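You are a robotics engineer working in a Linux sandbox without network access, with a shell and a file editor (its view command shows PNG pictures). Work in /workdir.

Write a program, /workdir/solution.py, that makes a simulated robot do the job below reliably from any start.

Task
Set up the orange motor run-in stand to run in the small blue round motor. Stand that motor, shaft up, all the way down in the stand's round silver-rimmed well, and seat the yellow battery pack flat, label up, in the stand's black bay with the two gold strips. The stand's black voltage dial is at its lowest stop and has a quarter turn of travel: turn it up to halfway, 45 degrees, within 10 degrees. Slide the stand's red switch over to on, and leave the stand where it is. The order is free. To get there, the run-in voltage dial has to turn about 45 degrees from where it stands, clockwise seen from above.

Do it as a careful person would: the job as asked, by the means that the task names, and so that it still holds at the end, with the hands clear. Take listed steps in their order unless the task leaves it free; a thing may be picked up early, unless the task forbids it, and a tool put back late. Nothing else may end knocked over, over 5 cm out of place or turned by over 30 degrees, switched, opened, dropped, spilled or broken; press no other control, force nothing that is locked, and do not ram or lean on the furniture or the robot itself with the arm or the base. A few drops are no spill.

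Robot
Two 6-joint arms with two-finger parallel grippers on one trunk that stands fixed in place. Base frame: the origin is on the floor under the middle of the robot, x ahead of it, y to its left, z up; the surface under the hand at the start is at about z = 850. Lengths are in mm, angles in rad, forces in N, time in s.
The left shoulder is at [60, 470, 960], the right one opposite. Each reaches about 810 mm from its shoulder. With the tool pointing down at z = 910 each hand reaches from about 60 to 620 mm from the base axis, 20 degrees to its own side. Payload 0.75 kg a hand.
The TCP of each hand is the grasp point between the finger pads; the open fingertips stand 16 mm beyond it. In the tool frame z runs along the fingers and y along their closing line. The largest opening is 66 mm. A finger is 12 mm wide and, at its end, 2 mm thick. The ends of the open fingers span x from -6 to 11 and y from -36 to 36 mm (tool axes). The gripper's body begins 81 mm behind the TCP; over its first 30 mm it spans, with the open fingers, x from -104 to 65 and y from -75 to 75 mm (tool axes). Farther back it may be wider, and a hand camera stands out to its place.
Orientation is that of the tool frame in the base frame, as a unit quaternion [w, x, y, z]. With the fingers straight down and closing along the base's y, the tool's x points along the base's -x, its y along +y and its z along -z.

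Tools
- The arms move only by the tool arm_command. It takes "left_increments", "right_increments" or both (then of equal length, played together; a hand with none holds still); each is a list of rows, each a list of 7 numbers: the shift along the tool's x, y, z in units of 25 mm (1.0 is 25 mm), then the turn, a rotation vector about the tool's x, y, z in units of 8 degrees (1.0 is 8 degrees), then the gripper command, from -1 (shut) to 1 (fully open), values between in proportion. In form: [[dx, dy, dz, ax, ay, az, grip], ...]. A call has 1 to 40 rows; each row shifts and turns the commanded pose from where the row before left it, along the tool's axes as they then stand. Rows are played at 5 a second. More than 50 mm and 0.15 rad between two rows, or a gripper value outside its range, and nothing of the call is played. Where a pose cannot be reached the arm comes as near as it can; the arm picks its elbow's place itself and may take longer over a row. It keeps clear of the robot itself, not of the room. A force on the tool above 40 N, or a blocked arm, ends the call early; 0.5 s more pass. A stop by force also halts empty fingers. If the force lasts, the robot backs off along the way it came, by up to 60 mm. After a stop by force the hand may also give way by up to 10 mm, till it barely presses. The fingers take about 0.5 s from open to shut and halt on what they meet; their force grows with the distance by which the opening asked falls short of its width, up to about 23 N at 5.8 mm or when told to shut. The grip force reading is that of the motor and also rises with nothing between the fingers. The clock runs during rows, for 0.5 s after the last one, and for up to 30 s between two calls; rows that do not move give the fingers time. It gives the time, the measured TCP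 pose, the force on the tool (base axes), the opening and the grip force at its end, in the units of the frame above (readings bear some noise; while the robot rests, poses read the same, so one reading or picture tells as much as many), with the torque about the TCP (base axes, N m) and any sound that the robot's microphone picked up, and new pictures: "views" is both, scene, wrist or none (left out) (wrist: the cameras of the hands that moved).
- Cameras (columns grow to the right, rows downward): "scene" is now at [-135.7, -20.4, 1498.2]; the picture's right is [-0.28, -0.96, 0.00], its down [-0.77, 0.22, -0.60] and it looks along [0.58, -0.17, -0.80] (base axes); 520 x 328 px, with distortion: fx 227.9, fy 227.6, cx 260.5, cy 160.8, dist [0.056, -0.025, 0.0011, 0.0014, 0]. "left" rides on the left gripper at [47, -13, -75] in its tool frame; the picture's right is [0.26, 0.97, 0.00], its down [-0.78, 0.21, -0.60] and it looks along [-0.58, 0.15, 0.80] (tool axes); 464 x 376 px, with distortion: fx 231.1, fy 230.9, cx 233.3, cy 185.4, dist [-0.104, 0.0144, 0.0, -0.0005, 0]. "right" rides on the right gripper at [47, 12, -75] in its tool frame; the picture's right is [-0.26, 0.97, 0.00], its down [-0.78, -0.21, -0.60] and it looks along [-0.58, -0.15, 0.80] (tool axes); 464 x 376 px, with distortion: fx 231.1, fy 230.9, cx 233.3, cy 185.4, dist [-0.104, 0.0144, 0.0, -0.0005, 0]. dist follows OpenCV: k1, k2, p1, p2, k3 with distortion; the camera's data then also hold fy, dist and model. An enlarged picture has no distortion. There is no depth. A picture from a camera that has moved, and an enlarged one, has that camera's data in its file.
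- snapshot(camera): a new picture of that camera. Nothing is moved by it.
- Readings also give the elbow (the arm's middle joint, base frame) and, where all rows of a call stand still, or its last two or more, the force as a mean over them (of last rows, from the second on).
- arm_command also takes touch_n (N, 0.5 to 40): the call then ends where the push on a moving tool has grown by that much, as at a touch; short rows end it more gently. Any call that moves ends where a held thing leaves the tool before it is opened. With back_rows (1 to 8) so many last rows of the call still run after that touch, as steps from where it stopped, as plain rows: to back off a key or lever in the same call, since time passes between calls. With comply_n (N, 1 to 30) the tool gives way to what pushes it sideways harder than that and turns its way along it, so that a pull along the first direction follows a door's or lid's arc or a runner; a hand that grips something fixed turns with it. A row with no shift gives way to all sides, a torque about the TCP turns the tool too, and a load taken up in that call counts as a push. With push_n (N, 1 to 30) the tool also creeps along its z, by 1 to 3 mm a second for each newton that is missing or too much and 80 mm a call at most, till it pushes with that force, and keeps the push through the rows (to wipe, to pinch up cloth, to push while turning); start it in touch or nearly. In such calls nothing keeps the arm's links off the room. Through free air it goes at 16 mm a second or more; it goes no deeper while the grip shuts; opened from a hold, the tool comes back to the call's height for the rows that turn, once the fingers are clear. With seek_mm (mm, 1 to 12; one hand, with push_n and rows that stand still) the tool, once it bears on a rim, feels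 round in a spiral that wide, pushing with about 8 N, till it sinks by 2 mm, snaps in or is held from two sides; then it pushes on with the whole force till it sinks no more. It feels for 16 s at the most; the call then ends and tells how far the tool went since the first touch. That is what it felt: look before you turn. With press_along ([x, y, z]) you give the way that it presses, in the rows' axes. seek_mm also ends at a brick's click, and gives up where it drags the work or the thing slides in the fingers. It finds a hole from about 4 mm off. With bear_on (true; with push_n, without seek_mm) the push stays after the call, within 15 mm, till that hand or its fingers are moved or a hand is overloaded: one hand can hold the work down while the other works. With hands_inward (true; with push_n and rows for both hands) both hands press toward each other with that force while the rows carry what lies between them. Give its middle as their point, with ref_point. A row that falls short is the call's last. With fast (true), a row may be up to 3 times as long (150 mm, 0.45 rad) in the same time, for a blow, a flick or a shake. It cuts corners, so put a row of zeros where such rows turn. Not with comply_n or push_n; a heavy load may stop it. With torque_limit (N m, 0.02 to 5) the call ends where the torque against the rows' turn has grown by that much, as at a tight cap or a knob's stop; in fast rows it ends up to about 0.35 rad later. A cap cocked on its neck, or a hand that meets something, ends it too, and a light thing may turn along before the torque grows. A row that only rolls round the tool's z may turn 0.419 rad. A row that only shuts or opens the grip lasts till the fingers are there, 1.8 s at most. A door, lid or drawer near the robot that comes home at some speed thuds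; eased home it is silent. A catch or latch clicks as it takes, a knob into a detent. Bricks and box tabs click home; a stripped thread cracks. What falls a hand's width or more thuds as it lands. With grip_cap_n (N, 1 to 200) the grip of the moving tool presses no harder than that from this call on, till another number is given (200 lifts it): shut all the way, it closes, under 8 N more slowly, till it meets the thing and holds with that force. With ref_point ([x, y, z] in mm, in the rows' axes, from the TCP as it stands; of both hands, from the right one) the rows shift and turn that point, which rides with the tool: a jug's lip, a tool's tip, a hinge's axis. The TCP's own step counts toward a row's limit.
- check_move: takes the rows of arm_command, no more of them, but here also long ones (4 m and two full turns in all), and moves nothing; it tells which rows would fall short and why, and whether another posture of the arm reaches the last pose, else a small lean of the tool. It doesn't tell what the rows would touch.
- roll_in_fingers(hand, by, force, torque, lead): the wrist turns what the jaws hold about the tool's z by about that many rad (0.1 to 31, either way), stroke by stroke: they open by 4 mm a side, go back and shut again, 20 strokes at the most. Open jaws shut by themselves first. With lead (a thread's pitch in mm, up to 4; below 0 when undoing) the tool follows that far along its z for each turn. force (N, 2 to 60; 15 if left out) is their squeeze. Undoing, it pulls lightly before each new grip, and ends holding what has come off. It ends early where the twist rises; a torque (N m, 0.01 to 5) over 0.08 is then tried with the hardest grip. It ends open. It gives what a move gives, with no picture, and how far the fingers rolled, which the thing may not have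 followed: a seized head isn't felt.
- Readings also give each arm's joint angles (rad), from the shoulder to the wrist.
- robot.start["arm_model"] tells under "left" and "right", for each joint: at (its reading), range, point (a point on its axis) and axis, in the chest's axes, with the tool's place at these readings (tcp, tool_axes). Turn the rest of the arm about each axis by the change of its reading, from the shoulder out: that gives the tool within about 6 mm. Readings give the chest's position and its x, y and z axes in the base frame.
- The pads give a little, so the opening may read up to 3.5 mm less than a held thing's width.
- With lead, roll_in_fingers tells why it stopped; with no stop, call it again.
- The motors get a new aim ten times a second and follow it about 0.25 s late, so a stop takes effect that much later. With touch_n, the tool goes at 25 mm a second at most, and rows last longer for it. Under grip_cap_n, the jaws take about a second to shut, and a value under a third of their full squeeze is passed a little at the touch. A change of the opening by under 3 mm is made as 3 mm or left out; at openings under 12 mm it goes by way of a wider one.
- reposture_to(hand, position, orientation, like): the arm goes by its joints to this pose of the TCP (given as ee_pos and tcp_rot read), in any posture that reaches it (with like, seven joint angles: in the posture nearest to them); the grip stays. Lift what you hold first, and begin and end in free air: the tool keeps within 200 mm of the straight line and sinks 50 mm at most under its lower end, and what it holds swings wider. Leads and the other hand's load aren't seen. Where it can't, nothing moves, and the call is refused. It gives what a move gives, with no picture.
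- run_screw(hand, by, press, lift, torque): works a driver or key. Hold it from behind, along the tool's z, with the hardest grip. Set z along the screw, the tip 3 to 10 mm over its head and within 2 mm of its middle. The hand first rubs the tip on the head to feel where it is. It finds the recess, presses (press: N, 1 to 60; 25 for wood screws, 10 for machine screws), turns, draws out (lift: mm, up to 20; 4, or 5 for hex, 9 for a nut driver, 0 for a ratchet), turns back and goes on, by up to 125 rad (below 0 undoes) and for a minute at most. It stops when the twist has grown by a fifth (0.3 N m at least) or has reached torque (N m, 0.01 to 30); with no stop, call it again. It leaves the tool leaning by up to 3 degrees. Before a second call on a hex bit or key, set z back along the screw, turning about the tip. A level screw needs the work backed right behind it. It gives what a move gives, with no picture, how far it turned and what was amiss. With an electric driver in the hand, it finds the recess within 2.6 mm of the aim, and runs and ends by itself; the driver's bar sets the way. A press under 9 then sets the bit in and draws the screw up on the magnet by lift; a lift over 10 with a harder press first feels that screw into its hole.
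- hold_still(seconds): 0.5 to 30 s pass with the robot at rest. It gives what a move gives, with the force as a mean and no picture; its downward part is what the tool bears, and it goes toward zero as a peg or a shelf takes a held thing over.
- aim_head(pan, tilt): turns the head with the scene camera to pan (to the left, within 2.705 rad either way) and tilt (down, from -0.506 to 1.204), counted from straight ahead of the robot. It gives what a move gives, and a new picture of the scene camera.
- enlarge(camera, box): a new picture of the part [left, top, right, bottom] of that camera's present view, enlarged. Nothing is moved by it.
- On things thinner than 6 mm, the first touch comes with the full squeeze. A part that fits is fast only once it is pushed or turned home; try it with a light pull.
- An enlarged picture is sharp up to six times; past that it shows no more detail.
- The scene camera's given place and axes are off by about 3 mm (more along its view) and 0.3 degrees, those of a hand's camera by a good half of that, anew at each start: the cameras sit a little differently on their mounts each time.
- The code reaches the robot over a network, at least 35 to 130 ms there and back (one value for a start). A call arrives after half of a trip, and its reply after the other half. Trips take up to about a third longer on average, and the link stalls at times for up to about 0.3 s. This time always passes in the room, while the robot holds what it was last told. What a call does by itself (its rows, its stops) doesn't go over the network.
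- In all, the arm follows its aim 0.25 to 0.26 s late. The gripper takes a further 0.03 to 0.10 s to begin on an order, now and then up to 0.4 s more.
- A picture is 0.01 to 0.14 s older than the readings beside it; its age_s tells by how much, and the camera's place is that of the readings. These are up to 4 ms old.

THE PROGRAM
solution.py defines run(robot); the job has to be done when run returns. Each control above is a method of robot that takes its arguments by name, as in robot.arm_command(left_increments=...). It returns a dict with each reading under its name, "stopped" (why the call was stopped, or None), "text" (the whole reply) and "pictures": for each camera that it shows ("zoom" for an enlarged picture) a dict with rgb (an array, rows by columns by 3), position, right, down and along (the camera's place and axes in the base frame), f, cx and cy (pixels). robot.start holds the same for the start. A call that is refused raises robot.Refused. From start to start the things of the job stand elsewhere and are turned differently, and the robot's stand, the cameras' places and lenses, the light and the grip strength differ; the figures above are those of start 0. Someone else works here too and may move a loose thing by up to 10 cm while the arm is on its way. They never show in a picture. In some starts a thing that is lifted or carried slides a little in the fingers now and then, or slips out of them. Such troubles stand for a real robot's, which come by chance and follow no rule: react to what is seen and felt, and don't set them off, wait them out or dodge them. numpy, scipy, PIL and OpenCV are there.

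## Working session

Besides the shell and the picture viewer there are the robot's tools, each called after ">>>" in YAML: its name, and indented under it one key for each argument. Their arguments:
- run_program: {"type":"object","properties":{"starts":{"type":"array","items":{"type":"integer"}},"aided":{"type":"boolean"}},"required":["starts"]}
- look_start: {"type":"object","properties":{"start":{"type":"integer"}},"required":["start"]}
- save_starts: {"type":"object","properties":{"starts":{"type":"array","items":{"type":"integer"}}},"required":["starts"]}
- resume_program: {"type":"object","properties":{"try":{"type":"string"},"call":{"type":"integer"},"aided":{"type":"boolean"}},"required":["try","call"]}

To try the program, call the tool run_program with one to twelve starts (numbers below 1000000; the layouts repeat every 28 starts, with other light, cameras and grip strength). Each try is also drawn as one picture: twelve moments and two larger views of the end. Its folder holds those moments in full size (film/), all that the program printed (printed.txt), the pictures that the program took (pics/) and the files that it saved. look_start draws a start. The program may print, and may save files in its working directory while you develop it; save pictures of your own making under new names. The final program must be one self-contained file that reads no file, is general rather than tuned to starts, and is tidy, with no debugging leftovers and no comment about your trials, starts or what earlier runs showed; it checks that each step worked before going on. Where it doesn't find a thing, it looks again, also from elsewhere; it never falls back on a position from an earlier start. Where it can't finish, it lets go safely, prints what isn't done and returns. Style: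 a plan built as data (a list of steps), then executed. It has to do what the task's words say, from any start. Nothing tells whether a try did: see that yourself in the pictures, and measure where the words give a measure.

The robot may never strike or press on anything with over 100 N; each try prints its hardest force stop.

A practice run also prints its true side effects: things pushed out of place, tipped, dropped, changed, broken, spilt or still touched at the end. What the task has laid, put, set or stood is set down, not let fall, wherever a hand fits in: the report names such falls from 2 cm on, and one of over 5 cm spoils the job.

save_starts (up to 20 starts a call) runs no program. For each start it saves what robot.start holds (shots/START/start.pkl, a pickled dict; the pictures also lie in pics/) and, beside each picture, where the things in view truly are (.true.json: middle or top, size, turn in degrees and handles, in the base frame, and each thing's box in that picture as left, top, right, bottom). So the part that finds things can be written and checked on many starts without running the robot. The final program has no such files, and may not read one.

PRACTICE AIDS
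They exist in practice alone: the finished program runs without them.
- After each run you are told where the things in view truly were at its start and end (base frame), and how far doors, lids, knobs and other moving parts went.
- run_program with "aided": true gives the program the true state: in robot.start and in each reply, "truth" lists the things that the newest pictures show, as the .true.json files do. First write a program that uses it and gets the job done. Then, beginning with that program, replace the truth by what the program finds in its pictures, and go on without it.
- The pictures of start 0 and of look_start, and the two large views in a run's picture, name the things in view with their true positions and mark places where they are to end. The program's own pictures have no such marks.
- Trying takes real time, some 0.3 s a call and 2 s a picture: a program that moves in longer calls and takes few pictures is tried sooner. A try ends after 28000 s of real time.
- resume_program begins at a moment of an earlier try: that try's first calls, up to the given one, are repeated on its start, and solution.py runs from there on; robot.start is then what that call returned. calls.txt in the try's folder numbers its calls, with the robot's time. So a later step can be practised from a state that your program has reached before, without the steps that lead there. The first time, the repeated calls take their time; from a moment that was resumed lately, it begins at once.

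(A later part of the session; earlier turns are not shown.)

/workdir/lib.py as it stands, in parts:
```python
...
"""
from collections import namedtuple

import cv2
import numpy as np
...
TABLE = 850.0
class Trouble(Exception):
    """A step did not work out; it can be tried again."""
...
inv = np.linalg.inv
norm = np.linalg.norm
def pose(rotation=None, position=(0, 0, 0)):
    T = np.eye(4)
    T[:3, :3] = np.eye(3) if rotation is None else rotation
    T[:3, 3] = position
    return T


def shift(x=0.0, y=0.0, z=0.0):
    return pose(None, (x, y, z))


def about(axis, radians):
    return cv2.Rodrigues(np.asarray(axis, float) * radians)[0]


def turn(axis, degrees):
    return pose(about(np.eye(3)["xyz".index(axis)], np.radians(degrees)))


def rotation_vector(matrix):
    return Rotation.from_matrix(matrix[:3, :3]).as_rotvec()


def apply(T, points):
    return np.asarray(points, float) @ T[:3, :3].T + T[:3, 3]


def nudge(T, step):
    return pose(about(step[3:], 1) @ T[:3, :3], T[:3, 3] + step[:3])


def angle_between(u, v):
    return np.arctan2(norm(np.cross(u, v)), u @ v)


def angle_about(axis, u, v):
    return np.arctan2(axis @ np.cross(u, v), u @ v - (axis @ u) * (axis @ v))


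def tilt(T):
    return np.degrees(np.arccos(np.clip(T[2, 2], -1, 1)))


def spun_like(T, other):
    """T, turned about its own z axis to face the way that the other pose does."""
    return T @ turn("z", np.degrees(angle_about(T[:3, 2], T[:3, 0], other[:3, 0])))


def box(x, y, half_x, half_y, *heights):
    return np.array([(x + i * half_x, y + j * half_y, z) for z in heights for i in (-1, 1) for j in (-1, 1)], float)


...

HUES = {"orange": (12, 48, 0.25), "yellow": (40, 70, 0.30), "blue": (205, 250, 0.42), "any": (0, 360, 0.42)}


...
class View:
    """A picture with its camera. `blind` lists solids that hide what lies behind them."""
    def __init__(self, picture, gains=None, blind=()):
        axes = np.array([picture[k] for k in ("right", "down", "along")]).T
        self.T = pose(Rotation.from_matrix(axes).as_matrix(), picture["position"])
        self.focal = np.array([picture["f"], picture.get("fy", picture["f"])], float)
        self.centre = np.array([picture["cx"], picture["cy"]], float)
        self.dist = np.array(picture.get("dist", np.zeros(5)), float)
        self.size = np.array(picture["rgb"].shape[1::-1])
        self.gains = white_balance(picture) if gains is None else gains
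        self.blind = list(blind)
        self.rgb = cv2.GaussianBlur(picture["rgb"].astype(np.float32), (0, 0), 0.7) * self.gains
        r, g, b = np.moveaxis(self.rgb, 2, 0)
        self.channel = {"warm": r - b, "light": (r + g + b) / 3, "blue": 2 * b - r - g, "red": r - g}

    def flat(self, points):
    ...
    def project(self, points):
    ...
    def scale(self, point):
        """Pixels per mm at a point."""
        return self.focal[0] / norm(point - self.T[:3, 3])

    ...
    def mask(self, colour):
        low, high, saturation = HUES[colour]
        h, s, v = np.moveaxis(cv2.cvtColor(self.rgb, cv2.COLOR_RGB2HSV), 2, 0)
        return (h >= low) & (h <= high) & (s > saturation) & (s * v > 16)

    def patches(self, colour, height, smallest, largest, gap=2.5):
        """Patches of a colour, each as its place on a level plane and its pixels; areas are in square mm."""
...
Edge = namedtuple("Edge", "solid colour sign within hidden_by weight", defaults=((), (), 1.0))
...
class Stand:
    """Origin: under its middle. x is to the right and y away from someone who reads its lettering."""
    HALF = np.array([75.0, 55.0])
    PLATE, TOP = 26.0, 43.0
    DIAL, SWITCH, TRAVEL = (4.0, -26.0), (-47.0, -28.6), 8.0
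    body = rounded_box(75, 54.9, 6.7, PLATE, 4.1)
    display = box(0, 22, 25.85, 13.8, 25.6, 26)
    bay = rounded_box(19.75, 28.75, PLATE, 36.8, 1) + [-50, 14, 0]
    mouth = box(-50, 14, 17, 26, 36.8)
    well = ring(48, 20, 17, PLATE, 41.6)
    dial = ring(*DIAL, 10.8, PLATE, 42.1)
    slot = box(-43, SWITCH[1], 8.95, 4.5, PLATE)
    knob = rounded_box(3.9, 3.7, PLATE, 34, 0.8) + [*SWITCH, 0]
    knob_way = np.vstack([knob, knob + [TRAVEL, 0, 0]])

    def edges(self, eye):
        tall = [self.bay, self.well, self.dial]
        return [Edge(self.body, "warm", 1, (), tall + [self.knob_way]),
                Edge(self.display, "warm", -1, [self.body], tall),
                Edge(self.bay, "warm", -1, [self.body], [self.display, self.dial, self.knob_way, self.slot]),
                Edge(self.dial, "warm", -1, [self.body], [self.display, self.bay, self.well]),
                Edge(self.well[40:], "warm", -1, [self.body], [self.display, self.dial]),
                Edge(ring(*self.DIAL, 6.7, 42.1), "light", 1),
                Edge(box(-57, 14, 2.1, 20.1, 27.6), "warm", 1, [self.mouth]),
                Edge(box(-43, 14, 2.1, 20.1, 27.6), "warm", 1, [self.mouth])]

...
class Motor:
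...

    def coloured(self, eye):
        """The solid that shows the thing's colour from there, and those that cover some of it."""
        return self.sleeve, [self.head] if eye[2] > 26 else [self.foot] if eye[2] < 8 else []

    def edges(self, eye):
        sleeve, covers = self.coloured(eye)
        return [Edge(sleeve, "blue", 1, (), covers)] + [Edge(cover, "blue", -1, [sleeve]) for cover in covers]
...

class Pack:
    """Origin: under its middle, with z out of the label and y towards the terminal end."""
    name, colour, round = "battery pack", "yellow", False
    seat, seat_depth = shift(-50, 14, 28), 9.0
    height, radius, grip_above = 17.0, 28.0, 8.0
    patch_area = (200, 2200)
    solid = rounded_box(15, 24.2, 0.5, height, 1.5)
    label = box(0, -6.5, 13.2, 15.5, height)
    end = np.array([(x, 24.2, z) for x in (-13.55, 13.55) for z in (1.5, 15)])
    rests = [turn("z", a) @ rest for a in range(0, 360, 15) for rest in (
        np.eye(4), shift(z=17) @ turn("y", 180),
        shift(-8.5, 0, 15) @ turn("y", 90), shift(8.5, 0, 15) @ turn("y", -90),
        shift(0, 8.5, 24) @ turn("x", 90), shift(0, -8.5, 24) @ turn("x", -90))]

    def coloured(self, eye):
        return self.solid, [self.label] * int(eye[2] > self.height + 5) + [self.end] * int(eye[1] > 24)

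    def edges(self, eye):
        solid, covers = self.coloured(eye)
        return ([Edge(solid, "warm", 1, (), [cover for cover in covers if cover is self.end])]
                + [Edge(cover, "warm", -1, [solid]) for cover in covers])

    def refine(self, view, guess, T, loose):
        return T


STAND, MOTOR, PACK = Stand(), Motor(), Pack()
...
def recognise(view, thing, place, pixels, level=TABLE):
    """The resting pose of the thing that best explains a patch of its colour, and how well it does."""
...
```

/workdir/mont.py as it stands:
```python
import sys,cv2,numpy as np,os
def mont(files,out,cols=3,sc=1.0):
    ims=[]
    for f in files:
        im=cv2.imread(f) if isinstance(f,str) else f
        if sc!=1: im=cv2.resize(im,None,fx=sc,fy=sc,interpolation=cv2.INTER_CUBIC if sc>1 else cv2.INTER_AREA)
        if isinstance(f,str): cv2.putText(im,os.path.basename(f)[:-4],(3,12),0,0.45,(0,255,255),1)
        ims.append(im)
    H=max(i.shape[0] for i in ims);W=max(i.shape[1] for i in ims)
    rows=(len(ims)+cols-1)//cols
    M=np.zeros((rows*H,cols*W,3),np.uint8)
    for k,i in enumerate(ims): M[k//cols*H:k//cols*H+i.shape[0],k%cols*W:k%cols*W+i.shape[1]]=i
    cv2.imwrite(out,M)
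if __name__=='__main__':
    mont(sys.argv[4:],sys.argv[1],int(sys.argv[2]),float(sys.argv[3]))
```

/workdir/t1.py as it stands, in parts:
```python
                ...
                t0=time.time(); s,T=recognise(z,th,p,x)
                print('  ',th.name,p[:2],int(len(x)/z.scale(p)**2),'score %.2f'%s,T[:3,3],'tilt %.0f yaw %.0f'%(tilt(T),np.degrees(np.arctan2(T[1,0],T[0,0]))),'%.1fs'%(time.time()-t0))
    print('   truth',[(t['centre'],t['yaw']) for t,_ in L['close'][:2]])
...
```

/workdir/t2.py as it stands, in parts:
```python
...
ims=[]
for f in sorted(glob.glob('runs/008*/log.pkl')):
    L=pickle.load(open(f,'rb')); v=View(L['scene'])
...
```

View /workdir/v/a.png

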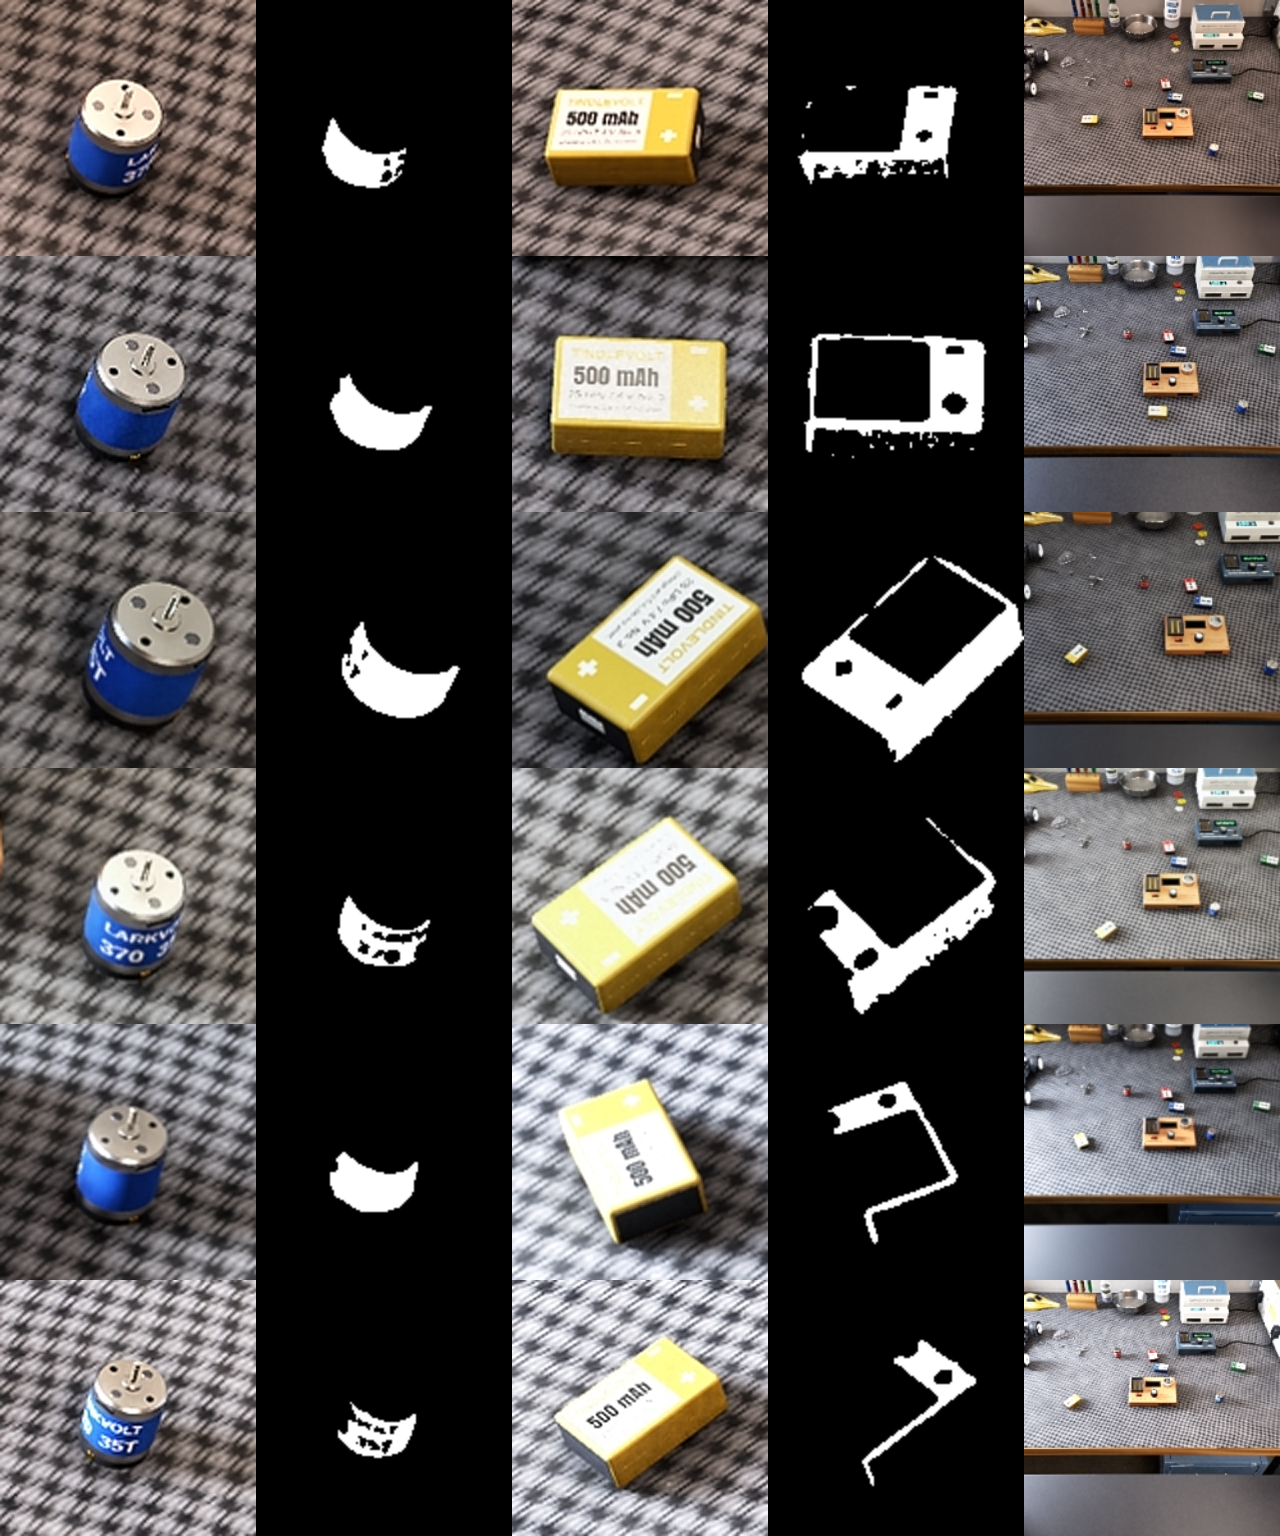

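```bash
cd /workdir && python3 - <<'EOF'
s=open('src/a_vision.py').read()
s=s.replace('''HUES = {"orange": (12, 48, 0.25), "yellow": (40, 70, 0.30), "blue": (205, 250, 0.42), "any": (0, 360, 0.42)}
''','''# For each colour: its range of hues, and how strong it has to be as a share of the brightness.
HUES = {"orange": (12, 48, 0.25), "yellow": (30, 82, 0.21), "blue": (205, 250, 0.7), "any": (0, 360, 0.42)}
''')
s=s.replace('''        self.channel = {"warm": r - b, "light": (r + g + b) / 3, "blue": 2 * b - r - g, "red": r - g}
''','''        self.channel = {"orange": r - b, "yellow": g - b - 0.85 * (r - g), "blue": 2 * b - r - g, "red": r - g,
                        "any": np.ptp(self.rgb, axis=2), "light": (r + g + b) / 3}
''')
s=s.replace('''        low, high, saturation = HUES[colour]
        h, s, v = np.moveaxis(cv2.cvtColor(self.rgb, cv2.COLOR_RGB2HSV), 2, 0)
        return (h >= low) & (h <= high) & (s > saturation) & (s * v > 16)
''','''        low, high, strength = HUES[colour]
        hue, _, value = np.moveaxis(cv2.cvtColor(self.rgb, cv2.COLOR_RGB2HSV), 2, 0)
        return (hue >= low) & (hue <= high) & (self.channel[colour] > strength * np.maximum(value, 50))
''')
s=s.replace("from collections import namedtuple\n","from collections import namedtuple\nfrom itertools import product\n")
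s=s.replace('''def spun_like(T, other):''','''def heading(T):
    return np.degrees(np.arctan2(T[1, 0], T[0, 0]))


def between(A, B, share):
    """The pose that lies a share of the way from A to B."""
    return nudge(A, share * np.r_[B[:3, 3] - A[:3, 3], rotation_vector(B @ inv(A))])


def apart(A, B):
    """The distance and the angle between two poses."""
    return norm(A[:3, 3] - B[:3, 3]), np.degrees(norm(rotation_vector(inv(A) @ B)))


def spun_like(T, other):''')
open('src/a_vision.py','w').write(s)

s=open('src/b_models.py').read()
a=s.index('class Pack:'); 
s=s[:a].replace('"warm"','"orange"')+s[a:].replace('"warm"','"yellow"')
s=s.replace('''    HALF = np.array([75.0, 55.0])
    PLATE, TOP = 26.0, 43.0
    DIAL, SWITCH, TRAVEL = (4.0, -26.0), (-47.0, -28.6), 8.0
''','''    name, colour, height = "stand", "orange", 26.0
    patch_area = (6000, 32000)
    rests = [turn("z", a) for a in range(0, 360, 10)]
    PLATE, DIAL, HALFWAY, SWITCH, TRAVEL = 26.0, (4.0, -26.0), 90.0, (-47.0, -28.6), 8.0
''')
s=s.replace('''    def edges(self, eye):
        tall =''','''    def coloured(self, eye):
        """The solid that shows the thing's colour from there, and those that cover some of it."""
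        return self.body, [self.display, self.bay, self.dial, self.well[40:]]

    def edges(self, eye):
        tall =''')
s=s.replace('''    def coloured(self, eye):
        """The solid that shows the thing's colour from there, and those that cover some of it."""
        return self.sleeve''','''    def coloured(self, eye):
        return self.sleeve''')
s=s.replace('''    end = np.array([(x, 24.2, z) for x in (-13.55, 13.55) for z in (1.5, 15)])
''','''    end = np.array([(x, 24.2, z) for x in (-13.55, 13.55) for z in (1.5, 15)])
''')
s=s.replace('''        return self.solid, [self.label] * int(eye[2] > self.height + 5) + [self.end] * int(eye[1] > 24)

    def edges(self, eye):
        solid, covers = self.coloured(eye)
        return ([Edge(solid, "yellow", 1, (), [cover for cover in covers if cover is self.end])]
                + [Edge(cover, "yellow", -1, [solid]) for cover in covers])
''','''        ends = [self.end * [1, np.sign(eye[1]), 1]] * int(abs(eye[1]) > 25)
        return self.solid, ends + [self.label] * int(eye[2] > self.height + 5)

    def edges(self, eye):
        solid, covers = self.coloured(eye)
        return ([Edge(solid, "yellow", 1, (), [cover for cover in covers if cover is not self.label])]
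                + [Edge(cover, "yellow", -1, [solid]) for cover in covers])
''')
open('src/b_models.py','w').write(s)
EOF
cat src/a_vision.py src/b_models.py > lib.py
cat > t3.py <<'EOF'
import pickle,glob,time
from lib import *
from mont import mont
np.set_printoptions(precision=1,suppress=True,linewidth=200)
for f in sorted(glob.glob('runs/008*/log.pkl')):
    L=pickle.load(open(f,'rb')); v=View(L['scene']); print(f)
    for th in (MOTOR,PACK):
        print('  tile',th.name,[tuple(p[:2].astype(int).tolist()) for t in L['tiles'] for p,x in View(t,v.gains).patches(th.colour,TABLE+th.height/2,*th.patch_area) if p[0]<720])
    for (t,p),th in zip(L['close'],(MOTOR,PACK,MOTOR)):
        z=View(p,v.gains)
        for pl,x in z.patches(th.colour,TABLE+th.height/2,*th.patch_area):
            t0=time.time(); s,T=recognise(z,th,pl,x)
            print('    ',th.name,'%.2f'%s,T[:3,3],'tilt %.0f yaw %.0f'%(tilt(T),heading(T)),t['centre'],t['yaw'],'%.1fs'%(time.time()-t0))
    for z in [v]+[View(t,v.gains) for t in L['tiles']]:
      for pl,x in z.patches('orange',TABLE+20,*STAND.patch_area):
        t0=time.time(); s,T=recognise(z,STAND,pl,x)
        print('     stand %.2f'%s,T[:3,3],heading(T).round(),'%.1fs'%(time.time()-t0))
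EOF
python3 t3.py
```

```text
runs/008_start10/log.pkl
  tile motor [(289, -166)]
  tile battery pack [(426, -1), (409, 190), (427, 12), (427, -1)]
     motor 0.91 [ 297.  -171.8  850. ] tilt 0 yaw 6 [300.0, -177.0, 866.0] -13.0 0.1s
     battery pack 0.94 [414.6 196.  849.4] tilt 0 yaw 180 [417.0, 191.0, 858.0] -180.0 0.3s
     stand 0.56 [976.3 260.2 850. ] 162.0 0.2s
     stand 0.70 [400.2 -43.2 849.9] -90.0 0.2s
     stand 0.88 [397.7 -44.8 849.9] -90.0 0.2s
     stand 0.17 [177.3 169.8 849.9] 131.0 0.3s
     stand 0.89 [397.9 -44.7 849.9] -90.0 0.2s
     stand 0.13 [ 181.6 -214.   850. ] 54.0 0.2s
runs/008_start2/log.pkl
  tile motor [(608, -142), (292, -227)]
  tile battery pack [(282, -18), (282, -17)]
     motor 0.95 [ 299.6 -232.2  850.1] tilt 0 yaw 7 [304.0, -233.0, 866.0] 101.0 0.1s
     battery pack 0.92 [287.4 -12.1 849.2] tilt 0 yaw 178 [291.0, -13.0, 858.0] 178.0 0.3s
     stand 0.52 [976.  255.8 849.9] 159.0 0.2s
     stand 0.77 [398.3 -47.9 850. ] -89.0 0.2s
     stand 0.12 [203.5 106.8 850.1] -124.0 0.2s
     stand 0.91 [396.3 -48.8 850.2] -90.0 0.2s
     stand 0.14 [175.2 165.7 850. ] 132.0 0.2s
     stand 0.90 [396.3 -48.7 850.5] -90.0 0.2s
     stand 0.12 [ 181.9 -206.4  850. ] -107.0 0.2s
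runs/008_start4/log.pkl
  tile motor [(503, -119), (644, -196), (290, -259)]
  tile battery pack [(612, 464), (425, -48), (425, -62), (329, 180), (426, -47), (426, -62)]
     motor 0.93 [ 296.9 -264.4  850.1] tilt 0 yaw -3 [301.0, -261.0, 866.0] 135.0 0.1s
     battery pack 0.89 [337.5 180.5 848.6] tilt 0 yaw 55 [342.0, 185.0, 858.0] 54.0 0.3s
     stand 0.43 [968.2 196.5 849.9] 149.0 0.2s
     stand 0.56 [940.1 414.6 850. ] -142.0 0.2s
     stand 0.82 [ 396.4 -102.9  849.9] -90.0 0.2s
     stand 0.12 [172.6  57.7 850. ] 46.0 0.2s
     stand 0.31 [385.  -79.1 850. ] -108.0 0.2s
     stand 0.15 [175.3 168.4 850. ] 129.0 0.2s
     stand 0.92 [ 396.4 -103.6  849.7] -90.0 0.2s
     stand 0.14 [ 178.4 -209.6  850. ] 53.0 0.2s
runs/008_start5/log.pkl
  tile motor [(320, -154), (163, -156), (163, -210), (163, -264)]
  tile battery pack [(424, 7), (259, 117), (424, 7)]
     motor 0.83 [ 327.6 -161.1  850.1] tilt 0 yaw 3 [334.0, -161.0, 866.0] -71.0 0.1s
     battery pack 0.92 [267.9 117.5 849.7] tilt 0 yaw 44 [273.0, 117.0, 858.0] 44.0 0.3s
     stand 0.49 [974.1 252.5 850. ] 158.0 0.2s
     stand 0.77 [395.8 -49.  850. ] -89.0 0.2s
     stand 0.14 [206.2 140.3 850.1] -101.0 0.2s
     stand 0.88 [394.6 -50.  850.4] -90.0 0.2s
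     stand 0.14 [174.  165.9 850. ] -93.0 0.2s
     stand 0.89 [394.5 -50.1 850.7] -90.0 0.2s
     stand 0.12 [ 172.8 -210.7  850. ] -93.0 0.2s
runs/008_start6/log.pkl
  tile motor [(433, -167)]
  tile battery pack [(442, 213)]
     motor 0.94 [ 440.7 -171.4  850. ] tilt 0 yaw -1 [446.0, -175.0, 866.0] 113.0 0.1s
     battery pack 0.72 [419.7 204.5 849.8] tilt 0 yaw -62 [423.0, 202.0, 858.0] -62.0 0.3s
     motor 0.94 [ 441.  -171.4  850.1] tilt 0 yaw -1 [570.0, -350.0, 858.0] -20.0 0.1s
     stand 0.49 [1034.5  284.4  849.8] 162.0 0.2s
     stand 0.52 [996.6 474.1 849.9] -156.0 0.2s
     stand 0.71 [450.7 -45.  849.9] -88.0 0.2s
     stand 0.16 [ 270.8 -679.8  850. ] 160.0 0.2s
     stand 0.15 [-22.9 594.6 849.9] 102.0 0.2s
     stand 0.87 [446.9 -47.  849.4] -90.0 0.2s
     stand 0.11 [227.1 174.5 850. ] 53.0 0.2s
     stand 0.83 [446.9 -47.1 849.3] -90.0 0.2s
     stand 0.11 [ 225.2 -241.8  850. ] 53.0 0.2s
runs/008_start7/log.pkl
  tile motor [(176, -44), (415, -208), (174, -43), (177, -266)]
  tile battery pack [(511, -3), (409, 243)]
     motor 0.21 [541.7 -58.9 862. ] tilt 90 yaw 80 [425.0, -212.0, 866.0] -143.0 0.1s
     motor 0.75 [ 423.2 -209.5  850.1] tilt 0 yaw -2 [425.0, -212.0, 866.0] -143.0 0.1s
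     battery pack 0.90 [408.6 253.3 849.6] tilt 0 yaw -130 [409.0, 253.0, 858.0] -130.0 0.3s
     motor 0.48 [ 393.6 -215.3  862. ] tilt 90 yaw 5 [570.0, -300.0, 858.0] -20.0 0.1s
     stand 0.15 [1226.9 1614.1  850. ] -110.0 0.1s
     stand 0.57 [1014.   318.2  849.8] -175.0 0.2s
     stand 0.43 [451.7  -4.2 850.1] 90.0 0.2s
     stand 0.20 [118.5 763.4 850. ] -101.0 0.2s
     stand 0.65 [449.9   1.3 849.7] -90.0 0.2s
     stand 0.11 [ 228.9 -180.7  850. ] 53.0 0.2s
```

```bash
cd /workdir && cat > src/c_arm.py <<'EOF'


# ---------------------------------------------------------------- cameras and arms

class Camera:
    """`view` is its latest picture, and `stand` the stand's pose as this camera last saw it."""

    def __init__(self, robot, name):
        self.robot, self.name = robot, name
        self.view = self.stand = None

    def blind(self):
        return []

    def look(self, reply=None):
        reply = reply or self.robot.snapshot(camera=self.name)
        self.view = View(reply["pictures"][self.name], blind=self.blind())
        return self.view

    def close_up(self, point, half):
        """An enlarged view of what lies within `half` mm of a point."""
        size = self.view.size
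        part = np.clip(2 * half * self.view.scale(point) / size[1], 1 / 6, 1) * size
        corner = np.clip(self.view.project(point) - part / 2, 0, size - part)
        reply = self.robot.enlarge(camera=self.name, box=np.round(np.r_[corner, corner + part]).astype(int).tolist())
        return View(reply["pictures"]["zoom"], self.view.gains, self.blind())


def fingers_at(heading, lean):
    """The tool with its finger pads round the origin. It leans towards the heading, the camera trailing."""
    return turn("z", heading) @ turn("y", 180 - lean) @ shift(z=-11)


def clearance(tool, opening, obstacles):
    """How far the fingers and the gripper's body are from the table and from a cloud of points."""
    corners = np.vstack([box(0, 0, 6, opening / 2 + 2, 16), box(-19.5, 0, 84.5, 75, -75, -111)])
    x, y, z = apply(inv(tool), obstacles).T
    back, outside = 16 - z, np.abs(y) - opening / 2
    fingers = np.max([-back, np.abs(x) - 6 - 0.2 * back, -outside, outside - 2 - 0.33 * back], 0)
    body = np.max([z + 75, np.abs(x + 19.5) - 84.5, np.abs(y) - 75], 0) - 6
    return min(apply(tool, corners)[:, 2].min() - TABLE, fingers.min(), body.min())


class Arm(Camera):
    """One arm with its gripper and camera.

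    Its joints are soft and stop short of their aim, on one side or the other of a band of play.
    The aim is therefore kept apart from the tool's pose, and is set ahead by that slack.
    """
    JOINTS = [0, 1, 3, 4, 5, 6]
    PLAY = np.array([0.006, 0.028, 0.018, 0.006, 0.010, 0.006])
    WIDEST = 66.0

    def __init__(self, robot, side):
        super().__init__(robot, side)
        model = robot.start["arm_model"][side]
        chest = pose(np.transpose(robot.start["chest axes"]), robot.start["chest position"])
        self.at, self.range, points, axes = (np.array(model[key], float)[self.JOINTS]
                                             for key in ("at", "range", "point", "axis"))
        self.points = apply(chest, points)
        self.axes = axes @ chest[:3, :3].T / norm(axes, axis=1)[:, None]
        self.home = chest @ pose(Rotation.from_matrix(np.transpose(model["tool_axes"])).as_matrix(), model["tcp"])
        self.wrist = apply(inv(self.home), self.points[4])
        self.read(robot.start)
        self.aim, self.most_slack, self.opening = self.tool, self.PLAY / 2, self.WIDEST
        self.parked, self.load = False, None

    def read(self, reply):
        w, x, y, z = reply[f"{self.name}_tcp_rot"]
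        self.tool = pose(Rotation.from_quat([x, y, z, w]).as_matrix(), reply[f"{self.name}_ee_pos"])
        self.width = reply[f"{self.name}_gripper_width"]

    def blind(self):
        half = self.width / 2
        finger = np.vstack([box(1, half + 1, 7, 2, 17), box(0, half + 12, 18, 13, -45)])
        return [apply(self.tool, finger * [1, side, 1]) for side in (-1, 1)]

    def forward(self, joints):
        T = np.eye(4)
        for axis, point, angle in zip(self.axes, self.points, joints - self.at):
            rotation = about(axis, angle)
            T = T @ pose(rotation, point - rotation @ point)
        return T @ self.home

    def joints(self, T):
        """The joint angles for a tool pose, with the elbow and the wrist bent as they are at the start."""
        a, shoulder, elbow = self.axes, self.points[1], self.points[2]
        upper, fore, reach = shoulder - elbow, self.points[4] - elbow, apply(T, self.wrist) - shoulder
        bend = np.arccos(np.clip((upper @ upper + fore @ fore - reach @ reach) / (2 * norm(upper) * norm(fore)), -1, 1))
        q = np.zeros(6)
        q[2] = np.copysign(bend, angle_about(a[2], upper, fore)) - angle_about(a[2], upper, fore)
        q[0] = angle_about(a[0], fore - upper, reach)
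        q[1] = angle_about(a[1], about(a[2], q[2]) @ fore - upper, about(a[0], -q[0]) @ reach)
        rest = (about(a[0], q[0]) @ about(a[1], q[1]) @ about(a[2], q[2])).T @ T[:3, :3]
        along, across = self.home[:3, 2], self.home[:3, 0]
        pitch = angle_about(a[4], a[3], along)
        q[4] = np.copysign(angle_between(a[3], rest[:, 2]), pitch) - pitch
        q[3] = angle_about(a[3], about(a[4], q[4]) @ along, rest[:, 2])
        q[5] = angle_about(a[5], across, (about(a[3], q[3]) @ about(a[4], q[4])).T @ rest[:, 0])
        return (q + self.at + np.pi) % (2 * np.pi) - np.pi

    def strain(self, T):
        """0 for a tool pose that is easy for this arm, infinite for one that it can't take with room to spare."""
        reach = norm(apply(T, self.wrist) - self.points[1])
        if not 200 < reach < 585:
            return np.inf
        q = self.joints(T)
        room = min((q - self.range[:, 0]).min(), (self.range[:, 1] - q).min(), abs(q[4]) - 0.2)
        return np.inf if room < 0.15 else (max(reach - 500, 0) / 60) ** 2 + (max(0.4 - room, 0) / 0.25) ** 2

    def play(self, rows, **options):
        grip = self.opening / self.WIDEST * 2 - 1
        rows = [[*map(float, row), grip] for row in rows]
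        self.parked = False
        for first in range(0, len(rows), 40):
            reply = self.robot.arm_command(**{f"{self.name}_increments": rows[first:first + 40]}, **options)
            self.read(reply)
            if reply["stopped"]:
                self.aim, self.most_slack = self.tool, self.PLAY / 2
                raise Trouble(f"the {self.name} arm was stopped: {reply['stopped']}")

    def follow(self, path, pace):
        """Moves the tool along path(0..1), by about `pace` mm a row."""
        samples = [path(share) for share in np.linspace(0, 1, 13)]
        strides = np.array([apart(A, B) for A, B in zip(samples, samples[1:])])
        count = max(1, int(np.ceil(12 * (strides / [pace, min(4.5, pace / 3)]).max())))
        start = joints = self.joints(self.tool)
        slack, rows = self.joints(self.aim) - joints, []
        for share in np.arange(1, count + 1) / count:
            way = self.joints(path(share)) - joints
            joints = joints + way
            slack += (self.most_slack - self.PLAY * (way < 0) - slack) * np.clip(np.abs(way) / 0.002, 0, 1)
            aim = self.forward(joints + slack)
            stride, self.aim = inv(self.aim) @ aim, aim
            rows.append(np.r_[stride[:3, 3] / 25, np.degrees(rotation_vector(stride)) / 8])
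        self.play(rows + [np.zeros(6)])
        slack = self.joints(self.aim) - self.joints(self.tool)
        moved = np.abs(self.joints(self.tool) - start) > 0.002
        self.most_slack = np.where(moved & (np.abs(way) > 0.0005), slack + self.PLAY * (way < 0),
                                   np.clip(self.most_slack, slack, slack + self.PLAY))

    def move(self, target, pace=8.0):
        start = self.tool
        self.follow(lambda share: between(start, target, share), pace)

    def travel(self, target, height):
        """Rises to a height, swings over to above the target evenly in all joints, and comes down to it."""
        def raised(T):
            return shift(z=max(0, TABLE + height - T[2, 3])) @ T

        def path(share):
            T = self.forward(self.joints(start) * (1 - share) + self.joints(end) * share)
            T[2, 3] = start[2, 3] * (1 - share) + end[2, 3] * share
            return T

        if self.tool[2, 3] < TABLE + height - 5:
            self.move(raised(self.tool), 12)
        start, end = self.tool, raised(target)
        self.follow(path, 28)
        if end[2, 3] > target[2, 3] + 5:
            self.move(target, 12)

    def grip(self, opening, force=200):
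        self.opening = float(np.clip(opening, 0, self.WIDEST))
        self.play([np.zeros(6)] * 4, grip_cap_n=force)

    def park(self):
        if not self.parked:
            x, y, _ = self.points[1]
            self.travel(shift(x + 170, y * 0.85, TABLE + 240) @ fingers_at(-30 * np.sign(y), 0), 125)
            self.parked = True
EOF
cat src/a_vision.py src/b_models.py src/c_arm.py > lib.py
cat > t4.py <<'EOF'
import pickle,time
from lib import *
np.set_printoptions(precision=3,suppress=True,linewidth=200)
class R: start=pickle.load(open('shots/0/start.pkl','rb'))
arms={s:Arm(R,s) for s in ('left','right')}
L=pickle.load(open('runs/005_start0/log.pkl','rb'))
for h,r in L[::7]:
    if h=='scene': continue
    a=arms[h]; a.read(r); q=a.joints(a.tool)
    print(h,q-np.array(r[h+'_joint angles'])[a.JOINTS],np.array(apart(a.forward(q),a.tool)),a.strain(a.tool))
t=time.time()
for i in range(200): a.strain(a.tool)
print((time.time()-t)/200)
for a in arms.values():
    x,y,_=a.points[1]; T=shift(x + 170, y * 0.85, TABLE + 240) @ fingers_at(-30 * np.sign(y), 0); print(a.joints(T),a.strain(T))
print(L[3][1]['text'])
EOF
python3 t4.py
```

```text
left [ 0.001  0.001  0.    -0.    -0.001  0.002] [0.06  0.015] 0.0
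right [ 0.001 -0.001  0.003 -0.    -0.001  0.   ] [0.013 0.001] 1.9139017799035565
right [ 0.001  0.     0.001  0.     0.001 -0.   ] [0.015 0.001] 2.0028931605760247
right [-0.001  0.002 -0.001  0.     0.002 -0.001] [0.014 0.001] 1.848308763386236
right [ 0.001  0.001 -0.     0.    -0.001  0.   ] [0.012 0.001] 1.954426845289332
right [-0.001  0.001  0.001  0.     0.001  0.   ] [0.012 0.001] 1.9225556195968283
right [ 0.    -0.006  0.012 -0.002 -0.006  0.   ] [0.134 0.023] inf
right [ 0.001 -0.003  0.006  0.    -0.004 -0.001] [0.468 0.085] inf
right [ 0.001 -0.002  0.002  0.001 -0.    -0.001] [0.372 0.069] 0.5706758427675861
left [-0.     0.001 -0.001  0.001  0.     0.001] [0.192 0.037] 1.3747482303746272
0.0003341388702392578
[ 0.393 -0.566  1.951  0.001  1.757 -0.131] 0.0
[ 0.393 -0.566  1.951  0.001  1.757 -0.131] 0.0
t: 6.0
left_ee_pos: [249.4, 297.5, 1050.1]
left_tcp_rot: [-0.003, -0.003, 1.0, 0.002]
left_force: [7.3, -7.7, 4.9]
left_mean force: [7.35, -8.13, 4.38]
left_torque: [0.3, 0.16, 0.02]
left_gripper_width: 66.0
left_grip_force: 0.0
left_joint angles: [0.737, -0.333, 0.0, 1.95, 0.002, 1.534, 0.742]
left_elbow: [29.3, 498.2, 1263.0]
right_ee_pos: [419.9, -58.5, 965.0]
right_tcp_rot: [0.002, 0.0, 1.0, 0.003]
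right_force: [-16.9, -18.9, -6.2]
right_mean force: [-17.75, -19.22, -6.19]
right_torque: [0.21, -0.3, -0.03]
right_gripper_width: 66.0
right_grip_force: 0.0
right_joint angles: [0.852, 0.74, 0.0, 0.752, 0.002, 1.642, 0.85]
right_elbow: [221.9, -284.9, 1140.9]
right joints allow a turn about the tool's z of: [2.094, -3.84]
chest position: [0.0, 0.1, 960.2]
chest axes: [[1.0, 0.0, 0.0], [0.0, 1.0, 0.0], [0.0, 0.0, 1.0]]
head pan, tilt: [-0.279, 0.923]
```

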